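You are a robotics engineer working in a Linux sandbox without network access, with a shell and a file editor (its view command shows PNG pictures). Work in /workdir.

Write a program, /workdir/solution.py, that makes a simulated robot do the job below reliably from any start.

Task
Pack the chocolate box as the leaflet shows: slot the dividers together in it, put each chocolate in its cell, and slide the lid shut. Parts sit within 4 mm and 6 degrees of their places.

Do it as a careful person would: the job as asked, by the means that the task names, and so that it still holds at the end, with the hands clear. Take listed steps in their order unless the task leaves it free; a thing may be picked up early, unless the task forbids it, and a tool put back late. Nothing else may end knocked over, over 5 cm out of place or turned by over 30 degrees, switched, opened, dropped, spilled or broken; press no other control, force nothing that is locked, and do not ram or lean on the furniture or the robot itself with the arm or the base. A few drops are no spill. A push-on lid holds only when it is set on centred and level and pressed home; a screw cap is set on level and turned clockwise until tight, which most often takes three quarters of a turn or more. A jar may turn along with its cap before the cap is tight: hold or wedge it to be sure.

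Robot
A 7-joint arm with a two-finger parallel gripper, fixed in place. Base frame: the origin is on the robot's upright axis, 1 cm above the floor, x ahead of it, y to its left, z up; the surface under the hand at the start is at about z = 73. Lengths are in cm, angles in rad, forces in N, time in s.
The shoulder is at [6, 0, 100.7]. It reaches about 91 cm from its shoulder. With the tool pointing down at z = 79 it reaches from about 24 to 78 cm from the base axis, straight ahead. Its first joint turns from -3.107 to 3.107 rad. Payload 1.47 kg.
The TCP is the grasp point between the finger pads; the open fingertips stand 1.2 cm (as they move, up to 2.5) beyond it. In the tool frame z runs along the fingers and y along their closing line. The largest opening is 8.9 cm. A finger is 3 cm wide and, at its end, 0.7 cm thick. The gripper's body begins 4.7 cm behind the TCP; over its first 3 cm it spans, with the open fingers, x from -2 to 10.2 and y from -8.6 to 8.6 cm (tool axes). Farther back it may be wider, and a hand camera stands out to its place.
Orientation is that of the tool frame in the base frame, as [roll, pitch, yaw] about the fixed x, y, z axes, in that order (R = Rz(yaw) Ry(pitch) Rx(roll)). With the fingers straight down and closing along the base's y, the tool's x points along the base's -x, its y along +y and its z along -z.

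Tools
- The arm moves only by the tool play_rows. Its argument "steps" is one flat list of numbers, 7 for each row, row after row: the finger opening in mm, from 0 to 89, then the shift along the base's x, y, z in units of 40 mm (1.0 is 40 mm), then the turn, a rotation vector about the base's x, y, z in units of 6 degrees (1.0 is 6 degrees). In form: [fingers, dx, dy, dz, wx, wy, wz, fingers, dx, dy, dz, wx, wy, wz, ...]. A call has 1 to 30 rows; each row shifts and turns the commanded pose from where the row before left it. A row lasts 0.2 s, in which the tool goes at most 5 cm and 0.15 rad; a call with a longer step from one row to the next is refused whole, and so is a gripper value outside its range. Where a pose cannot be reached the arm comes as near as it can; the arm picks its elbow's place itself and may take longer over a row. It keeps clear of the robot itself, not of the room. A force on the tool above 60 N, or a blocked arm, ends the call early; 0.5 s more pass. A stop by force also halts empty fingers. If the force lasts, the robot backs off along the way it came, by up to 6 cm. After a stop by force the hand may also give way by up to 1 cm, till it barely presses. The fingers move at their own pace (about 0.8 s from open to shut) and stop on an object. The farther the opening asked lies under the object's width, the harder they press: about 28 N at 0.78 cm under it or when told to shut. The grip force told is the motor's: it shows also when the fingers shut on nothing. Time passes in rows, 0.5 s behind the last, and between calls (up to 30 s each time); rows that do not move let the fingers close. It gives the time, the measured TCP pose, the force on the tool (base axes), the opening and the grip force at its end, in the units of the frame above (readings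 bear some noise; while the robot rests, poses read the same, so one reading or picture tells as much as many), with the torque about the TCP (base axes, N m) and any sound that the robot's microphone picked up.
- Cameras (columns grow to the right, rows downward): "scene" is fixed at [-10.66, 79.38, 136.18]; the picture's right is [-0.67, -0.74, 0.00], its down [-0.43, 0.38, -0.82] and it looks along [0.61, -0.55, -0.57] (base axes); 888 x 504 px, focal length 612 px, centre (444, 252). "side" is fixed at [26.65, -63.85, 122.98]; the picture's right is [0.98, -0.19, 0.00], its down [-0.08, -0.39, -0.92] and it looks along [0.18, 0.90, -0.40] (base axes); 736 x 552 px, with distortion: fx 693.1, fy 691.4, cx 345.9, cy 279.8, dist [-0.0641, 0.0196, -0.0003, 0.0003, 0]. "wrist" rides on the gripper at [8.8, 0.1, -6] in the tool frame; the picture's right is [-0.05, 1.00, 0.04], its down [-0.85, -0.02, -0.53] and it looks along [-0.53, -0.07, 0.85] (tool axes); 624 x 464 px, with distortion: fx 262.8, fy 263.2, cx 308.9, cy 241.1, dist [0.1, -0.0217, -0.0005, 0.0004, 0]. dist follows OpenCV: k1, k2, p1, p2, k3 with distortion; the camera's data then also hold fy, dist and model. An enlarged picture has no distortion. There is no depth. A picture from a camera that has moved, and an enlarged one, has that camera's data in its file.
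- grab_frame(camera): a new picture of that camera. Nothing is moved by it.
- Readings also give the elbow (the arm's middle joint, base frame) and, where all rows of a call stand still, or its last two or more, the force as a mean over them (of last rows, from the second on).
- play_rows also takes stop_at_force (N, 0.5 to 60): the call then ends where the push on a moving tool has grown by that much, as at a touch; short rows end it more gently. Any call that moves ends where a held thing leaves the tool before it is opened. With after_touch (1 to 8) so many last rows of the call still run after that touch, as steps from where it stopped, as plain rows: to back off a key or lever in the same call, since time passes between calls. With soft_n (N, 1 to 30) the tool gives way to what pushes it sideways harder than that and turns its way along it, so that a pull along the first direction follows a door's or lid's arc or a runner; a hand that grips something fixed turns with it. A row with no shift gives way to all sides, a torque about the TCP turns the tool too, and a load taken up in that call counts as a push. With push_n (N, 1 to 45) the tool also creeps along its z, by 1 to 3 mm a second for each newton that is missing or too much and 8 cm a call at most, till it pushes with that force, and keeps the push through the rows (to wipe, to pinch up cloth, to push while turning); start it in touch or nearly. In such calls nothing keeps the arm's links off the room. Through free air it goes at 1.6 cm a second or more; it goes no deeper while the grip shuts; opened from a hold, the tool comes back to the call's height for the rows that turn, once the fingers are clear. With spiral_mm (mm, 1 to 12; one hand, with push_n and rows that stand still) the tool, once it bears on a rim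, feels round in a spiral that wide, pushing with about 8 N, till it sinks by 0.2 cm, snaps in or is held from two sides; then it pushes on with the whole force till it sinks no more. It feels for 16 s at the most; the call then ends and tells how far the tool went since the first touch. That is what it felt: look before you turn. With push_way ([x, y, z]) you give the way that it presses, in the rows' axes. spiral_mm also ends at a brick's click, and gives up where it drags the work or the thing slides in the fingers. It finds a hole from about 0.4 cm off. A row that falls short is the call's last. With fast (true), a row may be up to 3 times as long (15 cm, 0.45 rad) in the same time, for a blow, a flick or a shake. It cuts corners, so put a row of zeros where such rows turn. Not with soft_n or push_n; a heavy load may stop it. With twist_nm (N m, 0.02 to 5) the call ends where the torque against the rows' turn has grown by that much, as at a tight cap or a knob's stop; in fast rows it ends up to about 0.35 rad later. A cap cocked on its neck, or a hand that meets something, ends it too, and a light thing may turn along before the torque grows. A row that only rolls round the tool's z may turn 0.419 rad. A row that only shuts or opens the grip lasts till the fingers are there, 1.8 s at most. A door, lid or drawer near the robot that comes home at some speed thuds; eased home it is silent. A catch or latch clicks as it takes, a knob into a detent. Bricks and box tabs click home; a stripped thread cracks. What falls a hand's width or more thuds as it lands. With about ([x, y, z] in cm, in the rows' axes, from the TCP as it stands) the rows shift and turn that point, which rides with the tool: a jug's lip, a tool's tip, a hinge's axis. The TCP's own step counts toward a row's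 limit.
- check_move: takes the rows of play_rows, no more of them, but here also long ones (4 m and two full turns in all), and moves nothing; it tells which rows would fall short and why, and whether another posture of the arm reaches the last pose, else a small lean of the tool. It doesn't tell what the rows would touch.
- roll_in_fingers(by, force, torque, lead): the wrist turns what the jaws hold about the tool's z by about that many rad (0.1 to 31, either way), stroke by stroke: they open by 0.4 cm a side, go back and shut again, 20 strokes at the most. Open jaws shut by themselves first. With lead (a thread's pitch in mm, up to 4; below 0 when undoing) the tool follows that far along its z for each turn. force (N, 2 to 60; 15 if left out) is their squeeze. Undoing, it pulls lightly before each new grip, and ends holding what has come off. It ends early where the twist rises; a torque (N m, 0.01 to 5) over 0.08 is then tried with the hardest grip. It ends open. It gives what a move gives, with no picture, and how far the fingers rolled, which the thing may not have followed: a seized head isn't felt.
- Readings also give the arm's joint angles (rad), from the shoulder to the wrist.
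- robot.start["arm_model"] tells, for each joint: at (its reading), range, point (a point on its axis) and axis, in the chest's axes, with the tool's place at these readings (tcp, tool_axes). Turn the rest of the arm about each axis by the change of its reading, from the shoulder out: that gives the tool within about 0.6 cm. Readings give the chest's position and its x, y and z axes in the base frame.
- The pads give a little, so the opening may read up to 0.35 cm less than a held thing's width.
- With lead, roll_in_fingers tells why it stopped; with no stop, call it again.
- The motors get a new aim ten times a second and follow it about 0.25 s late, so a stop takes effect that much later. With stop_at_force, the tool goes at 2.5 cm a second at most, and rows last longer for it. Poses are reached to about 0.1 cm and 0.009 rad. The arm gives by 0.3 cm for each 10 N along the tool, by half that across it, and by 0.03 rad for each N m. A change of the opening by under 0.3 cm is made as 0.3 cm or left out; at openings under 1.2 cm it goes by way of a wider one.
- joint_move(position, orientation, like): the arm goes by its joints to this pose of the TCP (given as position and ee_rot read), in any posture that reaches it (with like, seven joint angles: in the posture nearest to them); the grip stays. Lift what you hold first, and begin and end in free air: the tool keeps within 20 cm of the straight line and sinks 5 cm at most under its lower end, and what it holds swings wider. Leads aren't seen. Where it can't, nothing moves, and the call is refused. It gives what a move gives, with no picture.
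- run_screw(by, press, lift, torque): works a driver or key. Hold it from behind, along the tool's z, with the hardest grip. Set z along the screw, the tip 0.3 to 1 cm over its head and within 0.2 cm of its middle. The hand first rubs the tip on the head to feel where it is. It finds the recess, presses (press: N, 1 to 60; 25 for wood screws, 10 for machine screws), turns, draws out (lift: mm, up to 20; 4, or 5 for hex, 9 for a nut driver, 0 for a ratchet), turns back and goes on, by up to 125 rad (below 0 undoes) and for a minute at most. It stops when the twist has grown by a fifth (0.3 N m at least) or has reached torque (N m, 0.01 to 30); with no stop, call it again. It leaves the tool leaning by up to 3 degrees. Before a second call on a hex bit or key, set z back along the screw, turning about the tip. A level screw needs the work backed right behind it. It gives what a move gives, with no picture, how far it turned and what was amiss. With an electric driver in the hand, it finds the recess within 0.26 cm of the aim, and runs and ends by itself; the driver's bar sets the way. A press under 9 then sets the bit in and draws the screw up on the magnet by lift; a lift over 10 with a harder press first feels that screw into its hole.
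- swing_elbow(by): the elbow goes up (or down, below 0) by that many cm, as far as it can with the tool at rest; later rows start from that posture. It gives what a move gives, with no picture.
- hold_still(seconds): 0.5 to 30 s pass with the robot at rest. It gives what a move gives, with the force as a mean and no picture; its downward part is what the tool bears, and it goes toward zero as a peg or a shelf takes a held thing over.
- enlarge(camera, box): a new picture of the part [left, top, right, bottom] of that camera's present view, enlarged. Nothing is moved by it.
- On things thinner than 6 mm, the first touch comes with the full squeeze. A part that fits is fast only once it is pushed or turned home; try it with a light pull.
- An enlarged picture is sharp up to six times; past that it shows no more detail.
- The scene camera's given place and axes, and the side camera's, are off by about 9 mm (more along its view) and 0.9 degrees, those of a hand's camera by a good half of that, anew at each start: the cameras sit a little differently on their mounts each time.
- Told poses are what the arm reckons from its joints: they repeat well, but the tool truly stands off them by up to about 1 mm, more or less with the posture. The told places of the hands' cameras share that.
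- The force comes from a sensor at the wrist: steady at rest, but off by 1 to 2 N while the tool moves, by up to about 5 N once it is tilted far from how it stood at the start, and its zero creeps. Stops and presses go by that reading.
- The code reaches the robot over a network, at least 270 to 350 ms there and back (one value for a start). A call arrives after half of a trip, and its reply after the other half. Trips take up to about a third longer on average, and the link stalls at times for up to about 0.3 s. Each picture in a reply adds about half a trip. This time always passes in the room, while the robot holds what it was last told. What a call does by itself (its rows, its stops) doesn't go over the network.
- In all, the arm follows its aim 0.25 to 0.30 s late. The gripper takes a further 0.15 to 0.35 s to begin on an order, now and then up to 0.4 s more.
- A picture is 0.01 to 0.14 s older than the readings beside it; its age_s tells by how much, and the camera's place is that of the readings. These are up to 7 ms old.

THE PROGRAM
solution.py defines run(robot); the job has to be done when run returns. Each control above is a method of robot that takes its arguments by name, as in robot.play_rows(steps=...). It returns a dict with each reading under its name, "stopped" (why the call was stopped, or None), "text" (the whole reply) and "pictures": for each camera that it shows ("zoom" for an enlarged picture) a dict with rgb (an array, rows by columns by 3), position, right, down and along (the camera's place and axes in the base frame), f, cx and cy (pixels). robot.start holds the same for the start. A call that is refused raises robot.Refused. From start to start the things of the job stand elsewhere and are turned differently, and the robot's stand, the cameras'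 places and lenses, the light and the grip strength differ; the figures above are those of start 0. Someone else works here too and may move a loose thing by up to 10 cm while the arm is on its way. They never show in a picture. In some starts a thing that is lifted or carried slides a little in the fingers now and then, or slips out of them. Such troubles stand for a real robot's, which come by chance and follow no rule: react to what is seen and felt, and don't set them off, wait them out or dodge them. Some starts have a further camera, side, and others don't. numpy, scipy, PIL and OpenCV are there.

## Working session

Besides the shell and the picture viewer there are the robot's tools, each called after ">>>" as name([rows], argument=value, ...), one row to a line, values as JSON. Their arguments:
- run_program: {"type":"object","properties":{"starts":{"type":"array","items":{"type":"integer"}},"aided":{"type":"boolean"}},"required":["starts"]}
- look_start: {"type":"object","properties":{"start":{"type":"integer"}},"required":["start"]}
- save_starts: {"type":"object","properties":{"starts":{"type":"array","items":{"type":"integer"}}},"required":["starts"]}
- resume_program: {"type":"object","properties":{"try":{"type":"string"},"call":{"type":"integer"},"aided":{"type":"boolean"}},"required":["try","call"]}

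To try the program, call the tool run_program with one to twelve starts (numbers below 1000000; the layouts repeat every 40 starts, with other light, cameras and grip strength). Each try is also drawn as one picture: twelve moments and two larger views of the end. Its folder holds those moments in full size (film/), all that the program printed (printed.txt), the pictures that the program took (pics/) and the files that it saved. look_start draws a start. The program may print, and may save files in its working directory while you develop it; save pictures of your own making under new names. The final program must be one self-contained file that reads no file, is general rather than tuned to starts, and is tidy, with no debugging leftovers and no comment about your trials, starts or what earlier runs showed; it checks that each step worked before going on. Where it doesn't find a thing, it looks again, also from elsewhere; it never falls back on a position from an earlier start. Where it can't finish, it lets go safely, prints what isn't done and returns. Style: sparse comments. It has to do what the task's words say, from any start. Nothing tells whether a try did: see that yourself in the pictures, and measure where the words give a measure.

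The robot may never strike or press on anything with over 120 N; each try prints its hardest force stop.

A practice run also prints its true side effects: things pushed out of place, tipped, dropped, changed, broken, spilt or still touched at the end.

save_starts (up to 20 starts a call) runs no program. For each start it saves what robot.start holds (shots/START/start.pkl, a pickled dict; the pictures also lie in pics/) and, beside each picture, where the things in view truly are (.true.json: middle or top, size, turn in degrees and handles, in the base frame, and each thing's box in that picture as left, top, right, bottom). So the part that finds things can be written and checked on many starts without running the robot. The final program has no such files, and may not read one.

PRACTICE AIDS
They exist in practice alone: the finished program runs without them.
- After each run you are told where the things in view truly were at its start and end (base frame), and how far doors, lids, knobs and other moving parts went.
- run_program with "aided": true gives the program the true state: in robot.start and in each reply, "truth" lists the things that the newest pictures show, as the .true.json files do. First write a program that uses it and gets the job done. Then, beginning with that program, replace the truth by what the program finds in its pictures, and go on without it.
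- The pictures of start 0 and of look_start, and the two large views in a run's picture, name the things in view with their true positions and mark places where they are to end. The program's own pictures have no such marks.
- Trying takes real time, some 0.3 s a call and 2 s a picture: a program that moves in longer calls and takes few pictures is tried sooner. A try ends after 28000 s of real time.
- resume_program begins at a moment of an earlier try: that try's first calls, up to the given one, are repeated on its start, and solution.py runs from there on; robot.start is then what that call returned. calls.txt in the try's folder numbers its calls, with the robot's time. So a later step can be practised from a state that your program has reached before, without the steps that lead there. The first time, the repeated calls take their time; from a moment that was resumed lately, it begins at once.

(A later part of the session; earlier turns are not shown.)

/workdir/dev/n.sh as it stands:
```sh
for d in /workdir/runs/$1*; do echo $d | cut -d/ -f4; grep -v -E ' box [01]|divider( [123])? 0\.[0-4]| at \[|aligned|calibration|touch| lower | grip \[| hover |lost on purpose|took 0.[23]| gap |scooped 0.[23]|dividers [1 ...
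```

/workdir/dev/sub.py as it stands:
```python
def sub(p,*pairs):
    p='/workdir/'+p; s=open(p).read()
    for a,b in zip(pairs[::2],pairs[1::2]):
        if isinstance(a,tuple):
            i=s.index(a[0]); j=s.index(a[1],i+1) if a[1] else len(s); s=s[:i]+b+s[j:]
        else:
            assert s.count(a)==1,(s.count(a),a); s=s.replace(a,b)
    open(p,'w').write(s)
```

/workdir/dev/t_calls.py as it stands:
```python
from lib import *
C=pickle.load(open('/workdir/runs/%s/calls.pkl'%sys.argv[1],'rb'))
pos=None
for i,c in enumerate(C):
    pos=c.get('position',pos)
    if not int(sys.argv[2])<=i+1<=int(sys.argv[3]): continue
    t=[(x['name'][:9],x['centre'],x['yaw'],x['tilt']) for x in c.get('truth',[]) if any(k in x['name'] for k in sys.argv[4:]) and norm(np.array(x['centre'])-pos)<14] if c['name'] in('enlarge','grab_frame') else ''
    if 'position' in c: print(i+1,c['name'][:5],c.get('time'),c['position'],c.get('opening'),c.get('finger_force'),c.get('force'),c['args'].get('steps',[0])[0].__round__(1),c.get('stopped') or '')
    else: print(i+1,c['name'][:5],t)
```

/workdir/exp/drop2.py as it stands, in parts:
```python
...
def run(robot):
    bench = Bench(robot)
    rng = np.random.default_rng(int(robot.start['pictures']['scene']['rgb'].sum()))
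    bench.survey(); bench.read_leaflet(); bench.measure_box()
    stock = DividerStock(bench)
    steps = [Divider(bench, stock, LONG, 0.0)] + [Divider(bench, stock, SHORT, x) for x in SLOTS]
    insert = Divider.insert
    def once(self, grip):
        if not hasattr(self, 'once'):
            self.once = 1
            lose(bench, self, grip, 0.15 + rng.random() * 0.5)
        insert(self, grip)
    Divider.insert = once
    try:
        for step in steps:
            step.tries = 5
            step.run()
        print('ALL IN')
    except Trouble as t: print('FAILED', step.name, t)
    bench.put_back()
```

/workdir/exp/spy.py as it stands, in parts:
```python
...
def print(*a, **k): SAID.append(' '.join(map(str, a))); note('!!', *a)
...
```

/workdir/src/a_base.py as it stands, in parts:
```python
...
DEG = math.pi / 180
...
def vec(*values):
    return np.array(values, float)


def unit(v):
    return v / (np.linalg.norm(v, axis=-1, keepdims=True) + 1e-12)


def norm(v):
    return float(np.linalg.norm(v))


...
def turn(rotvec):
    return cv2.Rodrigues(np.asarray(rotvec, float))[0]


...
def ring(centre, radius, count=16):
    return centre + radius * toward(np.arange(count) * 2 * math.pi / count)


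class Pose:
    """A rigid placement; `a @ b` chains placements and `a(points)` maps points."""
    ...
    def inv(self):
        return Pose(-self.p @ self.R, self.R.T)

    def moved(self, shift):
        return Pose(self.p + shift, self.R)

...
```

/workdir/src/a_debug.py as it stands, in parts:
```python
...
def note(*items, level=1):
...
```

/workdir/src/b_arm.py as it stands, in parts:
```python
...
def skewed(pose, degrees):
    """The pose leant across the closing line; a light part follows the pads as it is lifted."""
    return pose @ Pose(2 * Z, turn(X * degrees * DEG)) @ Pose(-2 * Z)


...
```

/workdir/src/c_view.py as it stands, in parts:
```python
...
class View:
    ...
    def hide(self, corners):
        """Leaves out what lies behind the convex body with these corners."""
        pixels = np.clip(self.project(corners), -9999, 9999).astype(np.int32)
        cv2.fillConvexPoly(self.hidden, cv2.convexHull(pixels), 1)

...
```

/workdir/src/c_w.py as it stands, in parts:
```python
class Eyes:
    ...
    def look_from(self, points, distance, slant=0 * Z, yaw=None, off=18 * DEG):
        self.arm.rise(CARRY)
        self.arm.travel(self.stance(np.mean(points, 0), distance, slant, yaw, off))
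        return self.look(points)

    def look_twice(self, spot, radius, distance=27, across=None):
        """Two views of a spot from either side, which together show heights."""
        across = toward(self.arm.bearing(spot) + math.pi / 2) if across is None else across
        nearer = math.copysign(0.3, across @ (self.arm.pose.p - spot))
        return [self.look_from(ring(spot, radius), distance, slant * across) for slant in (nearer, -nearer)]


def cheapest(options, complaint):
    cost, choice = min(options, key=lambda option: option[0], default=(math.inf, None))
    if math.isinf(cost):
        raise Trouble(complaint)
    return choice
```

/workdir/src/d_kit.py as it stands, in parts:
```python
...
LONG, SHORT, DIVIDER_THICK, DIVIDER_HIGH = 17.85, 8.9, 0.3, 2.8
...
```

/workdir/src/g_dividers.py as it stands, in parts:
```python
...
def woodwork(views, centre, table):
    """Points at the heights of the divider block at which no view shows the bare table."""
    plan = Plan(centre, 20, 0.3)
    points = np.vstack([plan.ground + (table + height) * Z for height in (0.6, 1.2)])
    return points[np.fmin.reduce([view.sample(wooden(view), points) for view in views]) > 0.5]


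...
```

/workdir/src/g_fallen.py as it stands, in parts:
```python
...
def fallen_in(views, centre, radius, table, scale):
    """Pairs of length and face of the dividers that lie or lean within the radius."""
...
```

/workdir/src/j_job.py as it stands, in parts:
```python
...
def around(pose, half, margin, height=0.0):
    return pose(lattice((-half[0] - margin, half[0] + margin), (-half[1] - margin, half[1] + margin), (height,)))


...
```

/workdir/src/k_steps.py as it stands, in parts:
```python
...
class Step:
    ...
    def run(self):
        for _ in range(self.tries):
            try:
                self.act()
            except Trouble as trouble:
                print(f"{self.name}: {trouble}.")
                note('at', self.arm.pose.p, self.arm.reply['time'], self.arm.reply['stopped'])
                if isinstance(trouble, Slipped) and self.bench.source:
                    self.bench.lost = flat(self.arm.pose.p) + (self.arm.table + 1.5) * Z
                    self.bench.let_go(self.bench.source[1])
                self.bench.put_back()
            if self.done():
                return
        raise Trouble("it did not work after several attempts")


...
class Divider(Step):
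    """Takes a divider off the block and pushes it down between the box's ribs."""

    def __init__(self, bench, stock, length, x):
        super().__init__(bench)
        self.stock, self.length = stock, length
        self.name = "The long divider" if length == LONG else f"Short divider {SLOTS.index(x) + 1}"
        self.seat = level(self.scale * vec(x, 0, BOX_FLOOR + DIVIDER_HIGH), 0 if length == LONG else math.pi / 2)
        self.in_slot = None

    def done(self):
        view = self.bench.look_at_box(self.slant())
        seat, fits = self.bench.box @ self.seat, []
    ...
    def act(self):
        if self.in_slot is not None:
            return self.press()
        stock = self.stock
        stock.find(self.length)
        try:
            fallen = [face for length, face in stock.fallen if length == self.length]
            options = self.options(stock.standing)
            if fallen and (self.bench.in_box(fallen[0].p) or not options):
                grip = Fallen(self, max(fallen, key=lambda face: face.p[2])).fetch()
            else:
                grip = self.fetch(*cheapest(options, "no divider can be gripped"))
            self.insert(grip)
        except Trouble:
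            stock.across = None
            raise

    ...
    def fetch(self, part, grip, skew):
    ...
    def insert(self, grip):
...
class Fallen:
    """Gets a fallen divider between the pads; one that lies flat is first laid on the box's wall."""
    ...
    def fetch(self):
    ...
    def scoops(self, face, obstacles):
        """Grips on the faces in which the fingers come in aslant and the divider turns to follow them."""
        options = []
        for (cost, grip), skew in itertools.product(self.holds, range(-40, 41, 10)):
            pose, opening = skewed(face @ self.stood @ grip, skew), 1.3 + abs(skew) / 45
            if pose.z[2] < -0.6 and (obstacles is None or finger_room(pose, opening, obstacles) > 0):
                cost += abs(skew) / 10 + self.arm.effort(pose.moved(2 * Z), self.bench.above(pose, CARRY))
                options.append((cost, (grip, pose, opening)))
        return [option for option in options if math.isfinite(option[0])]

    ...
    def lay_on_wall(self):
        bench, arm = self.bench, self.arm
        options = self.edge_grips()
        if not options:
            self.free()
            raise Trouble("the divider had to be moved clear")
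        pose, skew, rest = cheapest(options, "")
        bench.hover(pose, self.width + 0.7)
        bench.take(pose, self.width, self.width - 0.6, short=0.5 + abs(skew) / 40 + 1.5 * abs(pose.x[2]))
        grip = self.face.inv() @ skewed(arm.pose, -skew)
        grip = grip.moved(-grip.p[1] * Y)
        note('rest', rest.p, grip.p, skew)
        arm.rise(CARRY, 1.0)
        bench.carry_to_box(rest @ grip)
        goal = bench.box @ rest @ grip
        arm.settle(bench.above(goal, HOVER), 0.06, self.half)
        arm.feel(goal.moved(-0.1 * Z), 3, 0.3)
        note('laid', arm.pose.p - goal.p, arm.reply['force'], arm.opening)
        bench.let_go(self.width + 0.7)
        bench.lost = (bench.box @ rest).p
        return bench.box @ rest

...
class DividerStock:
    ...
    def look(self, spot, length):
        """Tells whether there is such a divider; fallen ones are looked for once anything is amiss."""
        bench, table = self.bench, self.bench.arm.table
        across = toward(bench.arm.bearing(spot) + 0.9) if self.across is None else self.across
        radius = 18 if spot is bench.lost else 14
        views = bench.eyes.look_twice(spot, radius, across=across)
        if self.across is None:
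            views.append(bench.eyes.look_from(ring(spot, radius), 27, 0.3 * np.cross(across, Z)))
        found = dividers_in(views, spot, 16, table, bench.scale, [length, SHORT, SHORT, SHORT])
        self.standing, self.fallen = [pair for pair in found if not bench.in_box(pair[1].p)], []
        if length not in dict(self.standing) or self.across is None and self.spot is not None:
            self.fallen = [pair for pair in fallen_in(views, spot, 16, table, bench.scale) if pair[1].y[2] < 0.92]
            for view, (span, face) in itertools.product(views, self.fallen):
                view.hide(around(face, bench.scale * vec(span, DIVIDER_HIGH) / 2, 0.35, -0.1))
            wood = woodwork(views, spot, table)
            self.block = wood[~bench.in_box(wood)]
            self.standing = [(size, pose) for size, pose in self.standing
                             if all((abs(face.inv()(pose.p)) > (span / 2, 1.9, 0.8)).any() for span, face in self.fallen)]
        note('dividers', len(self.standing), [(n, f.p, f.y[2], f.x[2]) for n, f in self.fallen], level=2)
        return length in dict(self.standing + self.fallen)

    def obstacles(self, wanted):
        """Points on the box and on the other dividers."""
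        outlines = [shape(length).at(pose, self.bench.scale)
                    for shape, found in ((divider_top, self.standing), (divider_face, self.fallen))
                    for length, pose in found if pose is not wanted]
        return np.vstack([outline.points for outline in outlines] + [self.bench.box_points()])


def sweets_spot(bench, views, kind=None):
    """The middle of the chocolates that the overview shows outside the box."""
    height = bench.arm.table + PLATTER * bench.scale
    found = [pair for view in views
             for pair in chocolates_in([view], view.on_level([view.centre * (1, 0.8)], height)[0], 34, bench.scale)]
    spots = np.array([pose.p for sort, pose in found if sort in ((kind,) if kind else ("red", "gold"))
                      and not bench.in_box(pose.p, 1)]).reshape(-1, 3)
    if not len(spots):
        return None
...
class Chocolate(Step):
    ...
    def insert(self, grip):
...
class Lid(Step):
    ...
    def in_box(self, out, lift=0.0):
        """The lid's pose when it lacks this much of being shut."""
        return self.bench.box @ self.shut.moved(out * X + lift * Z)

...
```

```bash
cd /workdir && sed -i 's/|lost on purpose/|lost on purpose|took 0.[23]| gap |scooped 0.[23]|dividers [1-4] \\[\\]/' dev/n.sh; bash dev/n.sh 036
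```

```text
036_start12
#45 dividers 1 [[17.85 [9.71 67.79 75.71] -0.78 -0.04] [8.90 [11.79 70.56 75.55] 0.60 -0.06]]
#48 pushed [-1.00 0.09 -0.000] [-5.18 0.41 -0.016] None
#48 !! The long divider: the divider had to be moved clear.
#57 dividers 2 [[17.85 [9.34 67.60 75.66] -0.06 0.02] [8.90 [11.64 70.41 75.98] 0.72 -0.018]]
#60 took 2.12 2.70 0.000 [-0.012 -0.04 0.010]
#60 !! The long divider: the fingers did not get hold of the part.
#70 dividers 2 [[8.90 [11.58 70.45 75.92] 0.70 -0.03] [8.90 [9.11 63.19 75.67] 0.56 0.006]]
#76 dividers 2 [[8.90 [11.54 70.46 75.88] 0.74 -0.011] [8.90 [9.14 63.14 75.65] 0.57 0.001]]
#82 dividers 2 [[17.85 [9.33 67.71 75.30] -0.59 0.08] [8.90 [11.51 70.52 75.94] 0.77 0.005]]
#85 !! The long divider: the part slipped out of the fingers.
#94 dividers 2 [[17.85 [9.88 67.61 76.30] -0.99 -0.08]]
#97 pushed [-1.00 0.08 -0.000] [-5.21 0.48 0.04] None
#97 !! The long divider: the divider had to be moved clear.
#100 !! FAILED The long divider it did not work after several attempts
036_start3
#46 dividers 2 [[17.85 [20.86 67.22 74.80] -0.02 0.000]]
#49 took 2.62 2.63 21.90 [-0.014 -0.06 -0.005]
#49 rest [-3.76 4.75 4.70] [4.86 0.000 1.85] -1.18
#59 laid [0.02 0.03 0.05] [0.20 -0.30 0.70] 2.62
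#65 scoop 0.32 [0.30 -0.70 8.80] [0.004 0.32 0.75] 49.89
#72 in hand 0.81 [0.13 -0.02 0.36] [0.000 0.08 0.000]
#90 The long divider 1.00 -0.04 0.003
#96 dividers 0 []
#102 dividers 2 [[8.90 [20.88 69.68 74.94] -0.06 -0.005]]
#117 dividers 1 [[8.90 [28.04 57.76 73.42] 0.004 0.006] [8.90 [20.68 69.80 74.17] 0.53 -0.06]]
#127 in hand 1.00 [-0.015 0.03 0.008] [0.000 -0.007 -0.005]
#148 Short divider 1 1.00 0.02 0.006
#154 dividers 0 [[8.90 [28.04 57.74 73.39] 0.003 -0.001] [8.90 [21.06 69.23 75.00] 0.52 0.13]]
#157 pushed [0.87 0.50 0.000] [4.56 2.56 -0.02] None
#157 !! Short divider 2: the divider had to be moved clear.
#166 dividers 0 [[17.85 [37.12 54.41 75.16] 0.76 0.000] [8.90 [28.04 57.72 73.39] 0.005 -0.004]]
#169 !! Short divider 2: the fingers met something on the way down.
#178 dividers 0 [[8.90 [28.05 57.72 73.36] 0.007 0.002]]
#180 !! Short divider 2: the fingers met something on the way down.
#189 dividers 0 [[8.90 [28.04 57.74 73.35] 0.006 0.003]]
#192 took 2.69 2.63 20.90 [0.03 -0.010 0.37]
#192 rest [0.000 4.75 4.70] [2.69 0.000 2.25] 0.33
#197 laid [-0.06 -0.03 -0.013] [0.30 -0.90 1.70] 2.62
#204 scoop 0.61 [1.80 -0.60 2.50] [-0.005 0.12 0.25] 49.89
#216 dividers 0 [[8.90 [38.52 54.16 73.88] 0.010 -0.005]]
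#219 dragged [-0.51 3.97 0.000] [0.30 -3.30 5.30] None
#219 !! Short divider 2: the divider had to be moved clear.
#225 box searched 1.00 [-0.48 3.64 -0.017]
#227 !! FAILED Short divider 2 it did not work after several attempts
036_start6
#2 !! unwind [2.32 -1.74 -0.42 1.92 -1.47 2.66 -3.06]
#38 !! The long divider: the part slipped out of the fingers.
#48 dividers 3 [[17.85 [45.25 60.57 76.29] 0.31 -0.003]]
#51 took 2.66 2.75 16.50 [-0.002 0.05 0.34]
#51 rest [-9.32 0.000 4.91] [3.61 0.000 1.76] -12.00
#56 laid [0.08 0.017 0.33] [-0.10 0.000 0.000] 2.66
#62 scoop 0.68 [-1.60 -1.00 7.40] [0.07 0.017 0.46] 49.99
#74 dividers 0 [[17.85 [54.91 32.05 80.02] -0.03 -0.001]]
#78 took 2.77 2.75 22.10 [-0.02 0.03 -0.008]
#78 rest [-9.32 0.000 4.91] [-0.49 0.000 1.83] 1.90
#83 laid [-0.010 0.04 0.12] [0.20 0.10 0.20] 2.77
#89 scoop 0.72 [-2.30 -1.60 7.80] [0.05 -0.02 0.47] 49.99
#96 in hand 0.98 [0.04 0.08 -0.31] [-0.000 0.08 -0.003]
#117 The long divider 1.00 -0.03 0.003
#152 in hand 0.59 [0.03 -0.03 0.03] [-0.000 -0.004 0.010]
#173 Short divider 1 1.00 0.09 0.009
#177 dividers 0 []
#197 dividers 0 [[8.90 [52.27 39.86 75.50] 0.07 -0.003]]
#200 dragged [-1.99 3.47 0.000] [0.30 -0.70 2.40] None
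#200 !! Short divider 2: the divider had to be moved clear.
#210 dividers 0 [[8.90 [50.40 43.40 75.40] -0.019 -0.005]]
#215 took 2.77 2.75 21.90 [0.07 -0.019 0.66]
#215 rest [-9.32 0.000 4.91] [2.42 0.000 2.44] 1.06
#222 laid [0.005 0.07 0.06] [-0.10 -0.30 0.50] 2.77
#229 scoop 0.36 [-2.60 -5.40 10.20] [0.20 -0.31 0.61] 49.99
#236 in hand 0.65 [-0.06 0.05 0.20] [-0.000 -0.08 0.012]
#254 Short divider 2 1.00 0.005 0.001
#260 dividers 0 []
#292 in hand 0.65 [-0.08 0.03 -0.007] [-0.000 -0.003 0.002]
#308 Short divider 3 1.00 0.10 0.005
#308 !! ALL IN
036_start9
#41 box searched 0.98 [-9.02 -3.07 0.000]
#49 dividers 2 [[17.85 [39.20 53.86 77.11] 0.41 -0.19]]
#54 took 2.77 2.76 21.30 [-0.007 -0.006 -0.05]
#54 rest [-3.94 -4.98 4.93] [-0.17 0.000 1.53] -12.00
#63 laid [-0.02 0.04 0.28] [-0.10 -0.30 0.20] 2.77
#70 scoop 0.63 [0.60 0.70 5.80] [0.17 0.07 0.37] 50.00
#78 in hand 0.84 [-0.22 -0.03 0.34] [0.000 -0.006 0.001]
#93 blocked [0.06 -0.008 2.55] [0.40 0.50 3.00]
#97 in hand 1.00 [0.22 -0.02 -0.24] [0.000 -0.04 -0.003]
#110 blocked [0.08 0.11 2.54] [0.60 -0.40 3.90]
#114 in hand 0.73 [0.72 0.002 -0.84] [-0.000 0.007 -0.004]
#131 blocked [0.10 0.05 1.28] [0.10 -0.10 0.000]
#135 in hand 1.00 [-0.54 -0.04 0.15] [-0.000 -0.011 0.001]
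#147 blocked [-0.011 -0.018 1.51] [-0.10 -0.40 0.40]
#151 in hand 0.90 [0.03 0.001 -0.11] [-0.000 -0.02 0.001]
#162 blocked [0.019 0.04 1.55] [0.20 0.40 0.20]
#166 in hand 0.88 [0.008 0.06 -0.04] [-0.000 -0.011 0.001]
#179 blocked [0.06 -0.001 1.60] [0.000 0.000 -0.50]
#179 !! The long divider: the divider does not go between the ribs.
#193 box searched 0.93 [3.61 4.81 -0.019]
#201 dividers 0 [[17.85 [44.50 33.38 78.46] -0.23 0.32]]
#204 took 2.71 2.76 20.90 [-0.000 0.005 0.04]
#204 rest [-9.37 0.000 4.93] [-1.84 0.000 1.50] -12.00
#210 laid [0.06 0.04 0.12] [0.40 -0.30 0.60] 2.71
#216 scoop 0.73 [-0.50 -0.30 7.50] [0.09 0.04 0.41] 50.00
#229 in hand 1.00 [0.05 -0.04 0.42] [0.000 0.09 0.001]
#250 The long divider 1.00 0.010 0.005
#256 dividers 0 []
#279 dividers 1 [[8.90 [32.19 43.80 75.10] -0.09 -0.012] [8.90 [31.77 54.82 76.12] 0.21 -0.009]]
#289 in hand 0.86 [-0.04 -0.020 0.12] [-0.000 0.003 0.006]
#307 Short divider 1 1.00 0.05 0.003
#314 dividers 0 [[8.90 [32.17 43.80 75.13] -0.09 -0.02] [8.90 [31.84 54.44 76.27] 0.12 -0.013]]
#317 took 2.11 2.76 0.80 [0.09 0.04 0.34]
#317 !! Short divider 2: the fingers did not get hold of the part.
#329 dividers 0 [[8.90 [32.21 43.90 75.15] -0.06 -0.020] [8.90 [31.86 54.82 76.28] 0.09 -0.010]]
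#332 took 2.21 2.76 0.10 [0.05 0.08 0.31]
#332 !! Short divider 2: the fingers did not get hold of the part.
#344 dividers 0 [[8.90 [32.17 43.84 75.10] -0.09 -0.011] [8.90 [31.82 55.03 76.30] 0.09 -0.014]]
#349 took 2.11 2.76 0.20 [0.04 0.006 0.28]
#349 !! Short divider 2: the fingers did not get hold of the part.
#360 dividers 0 [[8.90 [32.25 43.90 74.87] -0.008 0.02] [8.90 [31.80 55.27 76.54] -0.06 0.005]]
#363 took 2.15 2.76 0.20 [-0.005 -0.002 0.06]
#363 !! Short divider 2: the fingers did not get hold of the part.
#374 dividers 0 [[8.90 [31.50 43.40 74.86] -0.008 0.02] [8.90 [31.86 54.94 76.37] 0.09 -0.002]]
#378 took 2.15 2.76 0.20 [-0.07 0.002 0.19]
#378 !! Short divider 2: the fingers did not get hold of the part.
#382 !! FAILED Short divider 2 it did not work after several attempts
```

```bash
cd /workdir/dev && python t_calls.py 036_start3 166 170 divider box| cut -c1-220; python t_calls.py 036_start3 179 180; python t_calls.py 036_start3 190 192;  grep -n "aligned\|in hand" ../runs/036_start9/notes.txt | head -4
```

```text
166 enlar []
167 play_ 375.7 [24.98, 56.03, 81.84] 3.33 0.0 [0.4, -0.2, -0.2] 33.3 
168 play_ 377.2 [25.0, 56.16, 81.83] 3.33 0.0 [0.3, -0.5, -0.3] 33.3 
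169 play_ 381.0 [25.07, 56.15, 76.06] 3.33 0.1 [0.2, -0.5, 0.0] 33.3 stopped in row 14: the force on the tool changed by as much as was asked; the commanded pose now lies on the row's line, as far along as the tool got
170 play_ 383.0 [25.02, 56.12, 83.66] 3.33 0.1 [0.2, -0.2, -0.2] 33.3 
179 play_ 408.1 [25.01, 56.14, 81.82] 3.33 0.0 [0.2, -0.2, -0.3] 33.3 
180 play_ 412.0 [24.99, 56.28, 76.1] 3.33 0.0 [0.2, -0.3, -0.1] 33.3 stopped in row 14: the force on the tool changed by as much as was asked; the commanded pose now lies on the row's line, as far along as the tool got
190 play_ 439.2 [25.62, 56.47, 81.84] 3.33 0.1 [0.4, -0.3, -0.1] 33.3 
191 play_ 443.1 [25.67, 56.45, 75.57] 3.33 0.0 [0.3, -0.5, 0.5] 33.3 stopped in row 14: the force on the tool changed by as much as was asked; the commanded pose now lies on the row's line, as far along as the tool got
192 play_ 445.2 [25.68, 56.46, 75.61] 2.69 20.9 [0.4, -0.9, 2.2] 20.3 
23:#77 aligned scene 1.00 [0.46 -0.40 -0.42]
24:#78 aligned side 0.62 [-0.13 -0.56 0.77]
25:#78 in hand 0.84 [-0.22 -0.03 0.34] [0.000 -0.006 0.001]
29:#96 aligned scene 1.00 [-0.10 0.19 -0.25]
```

```bash
cd /workdir && python - <<'E'
import sys,pickle; sys.path.insert(0,'dev')
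C=pickle.load(open('runs/036_start3/calls.pkl','rb')); print([C[i]['ee_rot'] for i in (168,179,190)],[C[i]['torque'] for i in (167,168,179,190)], [(t['name'],t['centre'],t['yaw'],t['tilt']) for t in C[165]['truth'] if 'div' in t['name']])
from sub import sub
sub('src/c_w.py',
 'def look_twice(self, spot, radius, distance=27, across=None):','def look_twice(self, spot, radius, distance=27, across=None, slant=0.3):',
 'math.copysign(0.3,','math.copysign(slant,','distance, slant * across) for slant in','distance, side * across) for side in')
sub('src/k_steps.py',
 '''            pose, opening = skewed(face @ self.stood @ grip, skew), 1.3 + abs(skew) / 45
''','''            pose = face @ self.stood @ Pose(-0.75 * Z, turn(X * skew * DEG)) @ grip.moved(0.75 * Z)
            opening = 1.3 + abs(skew) / 45
''',
 'cost += abs(skew) / 10 + self.arm','cost += abs(skew) / 10 + 12 * grip.tilt + self.arm',
 'short=0.5 + abs(skew)','short=0.7 + abs(skew)',
 '''                grip = Fallen(self, max(fallen, key=lambda face: face.p[2])).fetch()
''','''                grip = Fallen(self, stock.examine(self.length, fallen[self.attempt % len(fallen)])).fetch()
''',
 '''        for _ in range(self.tries):
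            try:''','''        for self.attempt in range(self.tries):
            try:''',
 ('''        if length not in dict(self.standing) or''','''    def obstacles(self'''),'''        if length not in dict(self.standing) or self.across is None and self.spot is not None:
            self.add_fallen(views, spot, 16)
        note('dividers', len(self.standing), [(n, f.p, f.y[2], f.x[2]) for n, f in self.fallen], level=2)
        return length in dict(self.standing + self.fallen)

    def add_fallen(self, views, spot, radius):
        bench = self.bench
        found = fallen_in(views, spot, radius, bench.arm.table, bench.scale)
        self.fallen = [(length, face) for length, face in found if face.y[2] < 0.92]
        for length, face in self.fallen:
            self.standing = [(size, pose) for size, pose in self.standing
                             if (abs(face.inv()(pose.p)) > (length / 2, 1.9, 0.8)).any()]
            for view in views:
                view.hide(around(face, bench.scale * vec(length, DIVIDER_HIGH) / 2, 0.35, -0.1))
        wood = woodwork(views, spot, bench.arm.table)
        self.block = wood[~bench.in_box(wood)]

    def examine(self, length, face):
        """The fallen divider as views from right across it show it."""
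        eyes = self.bench.eyes
        views = eyes.look_twice(face.p, 13, 22, unit(np.cross(Z, face.x)), 0.45)
        self.add_fallen(views + [eyes.look_from(ring(face.p, 13), 22)], face.p, 6)
        note('examined', [(n, f.p, f.y[2], f.x[2]) for n, f in self.fallen])
        return cheapest([(norm(pose.p - face.p), pose) for size, pose in self.fallen if size == length],
                        "the fallen divider cannot be made out")

''',
 '''    """Takes a divider off the block and pushes it down between the box's ribs."""
''','''    """Takes a divider off the block and pushes it down between the box's ribs."""

    tries = 9
''')
sub('exp/drop2.py',"if not hasattr(self, 'once'):","if not hasattr(self, 'once') and self.attempt == 0 and not stock.fallen:","step.tries = 5","step.tries = 6")
E
bash build.sh exp/drop2.py exp/spy.py;  sed -i 's/dividers \[1-4\] \\\[\\\]/ dividers | rest | laid | scoop /' dev/n.sh
```

```text
[[-3.14, -0.005, 0.491], [3.142, 0.003, 0.491], [-3.14, 0.005, 0.487]] [[0.08, 0.03, 0.0], [0.07, 0.0, 0.0], [0.06, 0.03, 0.0], [0.02, 0.04, -0.01]] [('long divider', [36.7, 54.9, 74.8], 55.0, 0), ('short divider', [24.3, 72.1, 74.2], -148.0, 65), ('short divider', [34.1, 51.4, 74.8], 144.0, 0), ('short divider', [28.0, 57.7, 73.2], -152.0, 90), ('divider block', [23.3, 66.6, 73.7], -54.0, 0)]
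2193 solution.py
```

>>> run_program(starts=[12,9,3,22,36], aided=true)

```text
start 12: the program ran to its end; ended at 714 s after 327 calls; force stops 0; side effects: none; picture: runs/037_start12/film.png
truly, at the start (base frame, cm): chocolate box middle [25.8, 52.6, 76.0], turned -154.0 degrees; long divider middle [3.8, 73.1, 75.7], turned 84.0 degrees; short divider middle [8.9, 70.7, 75.7], turned -90.0 degrees; short divider middle [10.9, 70.5, 75.7], turned -86.0 degrees; short divider middle [16.3, 70.7, 75.7], turned -90.0 degrees; dark chocolate truffle middle [38.8, 32.3, 75.6], turned 152.0 degrees; gold foil praline middle [33.7, 41.0, 75.7], turned -23.0 degrees; white chocolate praline middle [34.6, 35.3, 75.3], turned 32.0 degrees; red foil praline middle [40.8, 39.0, 75.4], turned -176.0 degrees; white chocolate praline middle [39.6, 26.7, 75.3], turned 139.0 degrees; red foil praline middle [44.8, 26.7, 75.4], turned -55.0 degrees; dark chocolate truffle middle [38.4, 43.7, 75.6], turned -70.0 degrees; gold foil praline middle [43.2, 31.6, 75.7], turned 31.0 degrees; sliding lid middle [56.3, 41.8, 75.8], turned -54.0 degrees; chocolate platter middle [40.0, 33.9, 74.0], turned -60.0 degrees; lid rest middle [58.1, 38.0, 74.3], turned -81.0 degrees
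truly, at the end (base frame, cm): chocolate box middle [26.4, 52.3, 76.0], turned -156.0 degrees; long divider middle [26.4, 52.2, 75.6], turned 23.0 degrees; short divider middle [26.4, 52.3, 75.6], turned -66.0 degrees; short divider middle [17.1, 71.9, 74.9], turned -138.0 degrees; short divider middle [22.3, 50.5, 75.6], turned -66.0 degrees; dark chocolate truffle middle [38.8, 32.3, 75.6], turned 152.0 degrees; gold foil praline middle [33.7, 41.0, 75.7], turned -23.0 degrees; white chocolate praline middle [34.6, 35.3, 75.3], turned 32.0 degrees; red foil praline middle [40.8, 39.0, 75.4], turned -176.0 degrees; white chocolate praline middle [39.6, 26.7, 75.3], turned 139.0 degrees; red foil praline middle [44.8, 26.7, 75.4], turned -55.0 degrees; dark chocolate truffle middle [38.4, 43.7, 75.6], turned -70.0 degrees; gold foil praline middle [43.2, 31.6, 75.7], turned 31.0 degrees; sliding lid middle [56.3, 41.8, 75.8], turned -54.0 degrees; chocolate platter middle [40.0, 33.9, 74.0], turned -60.0 degrees; lid rest middle [58.1, 38.0, 74.3], turned -81.0 degrees
8 troubles; FAILED Short divider 3 it did not work after several attempts

start 9: the program ran to its end; ended at 679 s after 273 calls; force stops 0; side effects: none; picture: runs/037_start9/film.png
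truly, at the start (base frame, cm): chocolate box middle [47.4, 37.6, 76.7], turned 104.0 degrees; long divider middle [32.9, 59.5, 76.3], turned 13.0 degrees; short divider middle [31.8, 54.9, 76.3], turned -170.0 degrees; short divider middle [32.6, 53.1, 76.3], turned -170.0 degrees; short divider middle [33.2, 49.4, 76.3], turned 10.0 degrees; dark chocolate truffle middle [48.8, 18.4, 76.3], turned 91.0 degrees; gold foil praline middle [54.1, 5.6, 76.4], turned -83.0 degrees; white chocolate praline middle [51.8, 10.8, 76.0], turned -139.0 degrees; red foil praline middle [58.2, 4.9, 76.1], turned -157.0 degrees; white chocolate praline middle [58.4, 16.4, 76.0], turned 48.0 degrees; red foil praline middle [62.4, 3.3, 76.1], turned 91.0 degrees; dark chocolate truffle middle [54.5, 19.3, 76.3], turned -85.0 degrees; gold foil praline middle [61.5, 10.7, 76.4], turned 112.0 degrees; sliding lid middle [66.7, 32.8, 76.6], turned -85.0 degrees; divider block middle [32.2, 55.0, 75.1], turned -80.0 degrees
truly, at the end (base frame, cm): chocolate box middle [46.5, 36.6, 76.7], turned 100.0 degrees; long divider middle [46.4, 36.6, 76.2], turned 100.0 degrees; short divider middle [31.6, 55.0, 76.3], turned -171.0 degrees; short divider middle [32.3, 53.4, 76.4], turned -171.0 degrees; short divider middle [45.7, 41.1, 76.2], turned 9.0 degrees; dark chocolate truffle middle [48.8, 18.4, 76.3], turned 91.0 degrees; gold foil praline middle [54.1, 5.6, 76.4], turned -83.0 degrees; white chocolate praline middle [51.8, 10.8, 76.0], turned -139.0 degrees; red foil praline middle [58.2, 4.9, 76.1], turned -157.0 degrees; white chocolate praline middle [58.4, 16.4, 76.0], turned 48.0 degrees; red foil praline middle [62.4, 3.3, 76.1], turned 91.0 degrees; dark chocolate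 truffle middle [54.5, 19.3, 76.3], turned -85.0 degrees; gold foil praline middle [61.5, 10.7, 76.4], turned 112.0 degrees; sliding lid middle [66.7, 32.8, 76.6], turned -85.0 degrees; divider block middle [32.1, 55.1, 75.1], turned -81.0 degrees; lid rest middle [68.9, 32.1, 75.0], turned -55.0 degrees
10 troubles; FAILED Short divider 2 it did not work after several attempts

start 3: the program ran to its end; ended at 382 s after 165 calls; force stops 0; side effects: none; picture: runs/037_start3/film.png
truly, at the start (base frame, cm): chocolate box middle [36.4, 55.0, 75.2], turned -125.0 degrees; long divider middle [15.1, 70.7, 74.4], turned 34.0 degrees; short divider middle [21.4, 68.9, 74.9], turned -143.0 degrees; short divider middle [24.3, 65.2, 74.9], turned -144.0 degrees; short divider middle [24.6, 62.6, 74.9], turned -142.0 degrees; dark chocolate truffle middle [43.0, 29.0, 74.9], turned 148.0 degrees; gold foil praline middle [35.2, 34.5, 75.0], turned 59.0 degrees; white chocolate praline middle [39.7, 32.1, 74.6], turned 180.0 degrees; red foil praline middle [48.1, 23.2, 74.7], turned -14.0 degrees; white chocolate praline middle [49.0, 32.2, 74.6], turned -116.0 degrees; red foil praline middle [52.2, 28.8, 74.7], turned 100.0 degrees; dark chocolate truffle middle [45.3, 35.6, 74.9], turned -49.0 degrees; gold foil praline middle [38.7, 38.1, 75.0], turned -15.0 degrees; sliding lid middle [64.6, 35.3, 75.0], turned -37.0 degrees; chocolate platter middle [44.4, 30.8, 73.3], turned -45.0 degrees
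truly, at the end (base frame, cm): chocolate box middle [36.6, 54.8, 75.2], turned -124.0 degrees; long divider middle [36.6, 54.8, 74.8], turned -124.0 degrees; short divider middle [20.8, 69.6, 74.6], turned -151.0 degrees; short divider middle [24.3, 65.2, 74.9], turned -144.0 degrees; short divider middle [24.6, 62.6, 74.9], turned -142.0 degrees; dark chocolate truffle middle [43.0, 29.0, 74.9], turned 148.0 degrees; gold foil praline middle [35.2, 34.5, 75.0], turned 59.0 degrees; white chocolate praline middle [39.7, 32.1, 74.6], turned 180.0 degrees; red foil praline middle [48.1, 23.2, 74.7], turned -14.0 degrees; white chocolate praline middle [49.0, 32.2, 74.6], turned -116.0 degrees; red foil praline middle [52.2, 28.8, 74.7], turned 100.0 degrees; dark chocolate truffle middle [45.3, 35.6, 74.9], turned -49.0 degrees; gold foil praline middle [38.7, 38.1, 75.0], turned -15.0 degrees; sliding lid middle [64.6, 35.3, 75.0], turned -37.0 degrees; divider block middle [23.3, 66.6, 73.7], turned -54.0 degrees; chocolate platter middle [44.4, 30.8, 73.3], turned -45.0 degrees
7 troubles; FAILED Short divider 1 it did not work after several attempts

start 22: the program ran to its end; ended at 1054 s after 460 calls; force stops 0; side effects: none; picture: runs/037_start22/film.png
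truly, at the start (base frame, cm): chocolate box middle [43.9, 43.6, 76.4], turned -51.0 degrees; long divider middle [16.0, 46.2, 76.0], turned 73.0 degrees; short divider middle [17.1, 43.9, 76.0], turned -112.0 degrees; short divider middle [18.5, 41.4, 76.0], turned -103.0 degrees; short divider middle [24.1, 41.1, 76.0], turned -112.0 degrees; dark chocolate truffle middle [33.0, 19.0, 76.0], turned 20.0 degrees; gold foil praline middle [41.6, 12.8, 76.1], turned -79.0 degrees; white chocolate praline middle [36.7, 15.8, 75.8], turned -150.0 degrees; red foil praline middle [47.2, 6.7, 75.9], turned 103.0 degrees; white chocolate praline middle [49.1, 17.0, 75.8], turned -28.0 degrees; red foil praline middle [52.4, 11.8, 75.9], turned 98.0 degrees; dark chocolate truffle middle [43.7, 19.1, 76.0], turned 52.0 degrees; gold foil praline middle [36.7, 23.6, 76.1], turned -79.0 degrees; sliding lid middle [60.9, 29.3, 76.0], turned -150.0 degrees; chocolate platter middle [43.4, 16.7, 74.4], turned -39.0 degrees
truly, at the end (base frame, cm): chocolate box middle [44.1, 45.6, 76.4], turned -47.0 degrees; long divider middle [44.1, 45.6, 75.9], turned 133.0 degrees; short divider middle [44.1, 45.6, 75.9], turned -137.0 degrees; short divider middle [41.0, 49.0, 75.9], turned 43.0 degrees; short divider middle [47.2, 42.3, 75.9], turned -137.0 degrees; dark chocolate truffle middle [33.0, 19.0, 76.0], turned 20.0 degrees; gold foil praline middle [41.6, 12.8, 76.1], turned -79.0 degrees; white chocolate praline middle [36.7, 15.8, 75.8], turned -150.0 degrees; red foil praline middle [47.2, 6.7, 75.9], turned 103.0 degrees; white chocolate praline middle [49.1, 17.0, 75.8], turned -28.0 degrees; red foil praline middle [52.4, 11.8, 75.9], turned 98.0 degrees;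 dark chocolate truffle middle [43.7, 19.1, 76.0], turned 52.0 degrees; gold foil praline middle [36.7, 23.6, 76.1], turned -79.0 degrees; sliding lid middle [60.9, 29.3, 76.0], turned -150.0 degrees; divider block middle [17.8, 39.7, 74.8], turned -39.0 degrees; chocolate box leaflet middle [54.2, 66.8, 88.2], turned -52.0 degrees
9 troubles; ALL IN

start 36: the program ran to its end; ended at 673 s after 303 calls; force stops 0; side effects: none; picture: runs/037_start36/film.png
truly, at the start (base frame, cm): chocolate box middle [18.3, 40.8, 76.9], turned 2.0 degrees; long divider middle [-0.7, 72.4, 76.5], turned 23.0 degrees; short divider middle [-2.5, 68.2, 76.5], turned -173.0 degrees; short divider middle [0.7, 63.3, 76.5], turned -166.0 degrees; short divider middle [1.5, 59.8, 76.5], turned 14.0 degrees; dark chocolate truffle middle [32.2, 23.2, 76.5], turned 88.0 degrees; gold foil praline middle [40.9, 18.4, 76.6], turned -22.0 degrees; white chocolate praline middle [36.9, 23.4, 76.2], turned 110.0 degrees; red foil praline middle [49.1, 14.7, 76.3], turned -13.0 degrees; white chocolate praline middle [37.9, 28.0, 76.2], turned -142.0 degrees; red foil praline middle [51.2, 19.7, 76.3], turned 162.0 degrees; dark chocolate truffle middle [32.4, 30.1, 76.5], turned 2.0 degrees; gold foil praline middle [43.8, 24.9, 76.6], turned 2.0 degrees; sliding lid middle [45.8, 45.5, 76.4], turned -8.0 degrees; chocolate platter middle [41.6, 23.6, 74.9], turned -29.0 degrees; lid rest middle [44.8, 43.9, 75.2], turned -73.0 degrees
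truly, at the end (base frame, cm): chocolate box middle [17.6, 41.0, 76.9], turned 3.0 degrees; long divider middle [17.6, 41.0, 76.4], turned 3.0 degrees; short divider middle [6.0, 39.8, 74.8], turned -78.0 degrees; short divider middle [17.6, 41.0, 76.4], turned 93.0 degrees; short divider middle [22.1, 41.2, 76.4], turned -88.0 degrees; dark chocolate truffle middle [32.2, 23.2, 76.5], turned 88.0 degrees; gold foil praline middle [40.9, 18.4, 76.6], turned -22.0 degrees; white chocolate praline middle [36.9, 23.4, 76.2], turned 110.0 degrees; red foil praline middle [49.1, 14.7, 76.3], turned -13.0 degrees; white chocolate praline middle [37.9, 28.0, 76.2], turned -142.0 degrees; red foil praline middle [51.2, 19.7, 76.3], turned 162.0 degrees; dark chocolate truffle middle [32.4, 30.1, 76.5], turned 2.0 degrees; gold foil praline middle [43.8, 24.9, 76.6], turned 2.0 degrees; sliding lid middle [45.8, 45.5, 76.4], turned -8.0 degrees; chocolate platter middle [41.6, 23.6, 74.9], turned -29.0 degrees; lid rest middle [44.8, 43.9, 75.2], turned -73.0 degrees
7 troubles; FAILED Short divider 3 it did not work after several attempts
```

```bash
cd /workdir && bash dev/n.sh 037
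```

```text
037_start12
#53 examined [[17.85 [11.06 68.91 75.48] 0.46 -0.012]]
#56 took 2.68 2.70 24.10 [0.03 0.009 0.003]
#72 !! The long divider: the arm was held up.
#87 examined [[17.85 [27.52 42.19 76.87] -0.11 -0.31]]
#90 took 2.72 2.70 27.60 [0.06 -0.03 0.08]
#113 in hand 0.75 [0.07 -0.013 -0.10] [0.000 -0.003 0.000]
#134 The long divider 1.00 0.05 0.001
#159 in hand 0.79 [0.13 -0.04 0.05] [-0.000 -0.000 0.000]
#176 Short divider 1 1.00 0.10 0.012
#192 in hand 0.58 [0.21 -0.10 -0.012] [0.000 0.05 0.001]
#210 Short divider 2 1.00 0.08 0.005
#222 examined [[8.90 [10.94 70.64 75.81] -0.03 -0.002]]
#225 took 2.12 2.70 0.10 [0.11 -0.015 0.07]
#225 !! Short divider 3: the fingers did not get hold of the part.
#241 examined [[8.90 [10.80 70.68 75.81] -0.04 0.000]]
#244 took 2.08 2.70 0.20 [-0.05 0.14 0.10]
#244 !! Short divider 3: the fingers did not get hold of the part.
#260 examined [[8.90 [10.83 70.60 75.81] -0.04 0.000]]
#263 took 2.08 2.70 0.50 [0.05 0.004 0.09]
#263 !! Short divider 3: the fingers did not get hold of the part.
#279 examined [[8.90 [9.89 70.65 75.82] -0.03 -0.002]]
#282 took 2.08 2.70 0.30 [-0.016 0.003 0.08]
#282 !! Short divider 3: the fingers did not get hold of the part.
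#298 examined [[8.90 [8.95 70.89 75.18] 0.43 -0.002]]
#301 pushed [0.07 1.00 0.000] [0.24 5.19 -0.002] None
#301 !! Short divider 3: the divider had to be moved clear.
#316 examined [[8.90 [9.04 75.38 75.15] 0.42 0.12]]
#322 took 2.68 2.70 21.20 [-0.06 -0.06 0.75]
#324 !! Short divider 3: the part slipped out of the fingers.
#327 !! FAILED Short divider 3 it did not work after several attempts
037_start22
#56 examined [[17.85 [23.55 44.02 77.79] 0.008 -0.001]]
#61 took 2.77 2.77 26.80 [-0.07 -0.02 0.03]
#78 !! The long divider: the arm was held up.
#93 examined [[17.85 [43.13 44.95 79.08] 0.013 0.001]]
#96 took 2.77 2.77 27.10 [0.014 0.07 0.06]
#109 !! The long divider: the part slipped out of the fingers.
#124 examined [[17.85 [38.86 50.03 79.11] 0.05 -0.001]]
#127 took 2.77 2.77 27.00 [-0.06 -0.02 0.04]
#141 scooped 0.000
#141 !! The long divider: the fingers did not get hold of the part.
#162 examined [[17.85 [36.57 52.93 74.46] -0.03 0.001]]
#165 took 2.77 2.77 27.20 [0.04 0.08 0.25]
#183 in hand 0.60 [0.48 -0.003 -0.19] [-0.000 0.019 -0.003]
#205 The long divider 1.00 0.07 0.004
#223 in hand 0.95 [-0.10 0.02 -0.05] [0.000 0.003 0.010]
#240 Short divider 1 1.00 0.02 0.001
#253 examined [[8.90 [18.19 41.43 75.61] 0.41 -0.002]]
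#258 took 2.11 2.77 0.20 [-0.03 -0.10 0.02]
#258 !! Short divider 2: the fingers did not get hold of the part.
#274 examined [[8.90 [19.48 41.05 75.49] 0.32 -0.016]]
#277 pushed [-0.39 -0.92 -0.000] [-1.99 -4.85 0.07] None
#277 !! Short divider 2: the divider had to be moved clear.
#303 in hand 0.95 [-0.05 -0.11 -0.02] [0.000 0.018 0.010]
#322 Short divider 2 1.00 -0.010 0.005
#337 examined [[8.90 [16.65 37.84 76.19] -0.17 -0.008]]
#342 took 2.11 2.77 0.10 [0.04 0.05 0.25]
#342 !! Short divider 3: the fingers did not get hold of the part.
#363 examined [[8.90 [16.84 37.75 75.84] 0.20 -0.03]]
#367 took 2.18 2.77 0.10 [-0.010 0.004 -0.02]
#367 !! Short divider 3: the fingers did not get hold of the part.
#389 examined [[8.90 [16.87 37.80 75.48] 0.32 -0.005]]
#394 took 2.15 2.77 0.000 [-0.04 -0.02 -0.02]
#394 !! Short divider 3: the fingers did not get hold of the part.
#415 examined [[8.90 [16.88 37.84 75.53] 0.35 -0.005]]
#419 took 2.73 2.77 17.20 [-0.019 0.002 0.03]
#441 in hand 0.60 [-0.03 -0.002 0.33] [-0.000 -0.12 0.001]
#460 Short divider 3 1.00 -0.02 0.02
#460 !! ALL IN
037_start3
#53 examined [[17.85 [18.21 68.48 75.02] -0.012 0.004]]
#58 took 2.62 2.63 21.60 [-0.005 -0.07 0.008]
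#81 in hand 1.00 [0.12 -0.006 0.12] [-0.000 -0.013 0.000]
#98 The long divider 1.00 0.06 0.003
#106 !! Short divider 1: the divider is no longer where it was.
#117 !! Short divider 1: the divider is no longer where it was.
#129 !! Short divider 1: the divider is no longer where it was.
#140 !! Short divider 1: the divider is no longer where it was.
#151 !! Short divider 1: the divider is no longer where it was.
#162 !! Short divider 1: the divider is no longer where it was.
#165 !! FAILED Short divider 1 it did not work after several attempts
037_start36
#53 examined [[17.85 [2.70 68.26 76.43] 0.009 -0.004] [8.90 [-2.58 68.64 76.08] 0.39 -0.03]]
#57 took 2.68 2.69 16.60 [0.06 0.003 -0.08]
#79 in hand 0.70 [0.58 0.05 -0.30] [-0.000 0.06 -0.006]
#102 The long divider 1.00 0.11 0.005
#128 in hand 1.00 [-0.04 -0.04 -0.009] [-0.000 -0.001 0.003]
#144 Short divider 1 1.00 0.02 0.012
#162 in hand 1.00 [-0.06 -0.05 0.012] [0.000 0.004 0.002]
#182 Short divider 2 1.00 0.12 0.008
#195 examined [[8.90 [-2.51 68.19 76.04] 0.33 0.008]]
#199 took 2.60 2.69 16.50 [0.05 0.000 0.07]
#212 scooped 0.000
#212 !! Short divider 3: the fingers did not get hold of the part.
#234 !! unwind [2.23 -0.35 -0.26 2.77 -0.92 0.76 1.36]
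#235 !! Short divider 3: the arm refused a move (it found no way there; nothing moved).
#249 !! unwind [2.39 -0.36 -0.42 2.77 -0.98 0.81 1.42]
#250 !! Short divider 3: the arm refused a move (it found no way there; nothing moved).
#264 !! unwind [2.30 -0.35 -0.34 2.77 -0.94 0.79 1.38]
#265 !! Short divider 3: the arm refused a move (it found no way there; nothing moved).
#279 !! unwind [2.33 -0.35 -0.36 2.76 -0.95 0.79 1.39]
#280 !! Short divider 3: the arm refused a move (it found no way there; nothing moved).
#294 !! unwind [2.31 -0.34 -0.34 2.76 -0.94 0.79 1.38]
#295 !! Short divider 3: the arm refused a move (it found no way there; nothing moved).
#298 !! FAILED Short divider 3 it did not work after several attempts
037_start9
#52 examined [[17.85 [43.03 55.31 75.52] 0.02 -0.09]]
#56 took 2.77 2.76 21.40 [-0.03 0.05 0.10]
#82 box searched 0.94 [-0.83 -0.70 -0.04]
#89 in hand 0.90 [-0.05 -0.009 0.35] [0.000 0.10 0.004]
#107 The long divider 1.00 0.09 0.000
#140 examined [[8.90 [34.42 46.44 75.09] -0.24 -0.001]]
#143 pushed [-0.99 -0.17 -0.000] [-5.21 -0.92 0.02] None
#143 !! Short divider 1: the divider had to be moved clear.
#158 examined [[8.90 [33.35 45.82 74.76] -0.016 -0.004]]
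#161 dragged [0.69 -3.94 0.000] [-0.30 0.50 4.10] None
#161 !! Short divider 1: the divider had to be moved clear.
#177 examined [[8.90 [34.02 42.66 74.71] -0.009 -0.002]]
#180 took 2.77 2.76 21.30 [0.014 0.04 0.28]
#198 in hand 0.82 [0.14 0.09 0.17] [0.000 -0.02 0.014]
#218 Short divider 1 1.00 0.004 0.03
#231 !! Short divider 2: no divider can be gripped.
#239 !! Short divider 2: no divider can be gripped.
#247 !! Short divider 2: no divider can be gripped.
#255 !! Short divider 2: no divider can be gripped.
#263 !! Short divider 2: no divider can be gripped.
#271 !! Short divider 2: no divider can be gripped.
#273 !! FAILED Short divider 2 it did not work after several attempts
```

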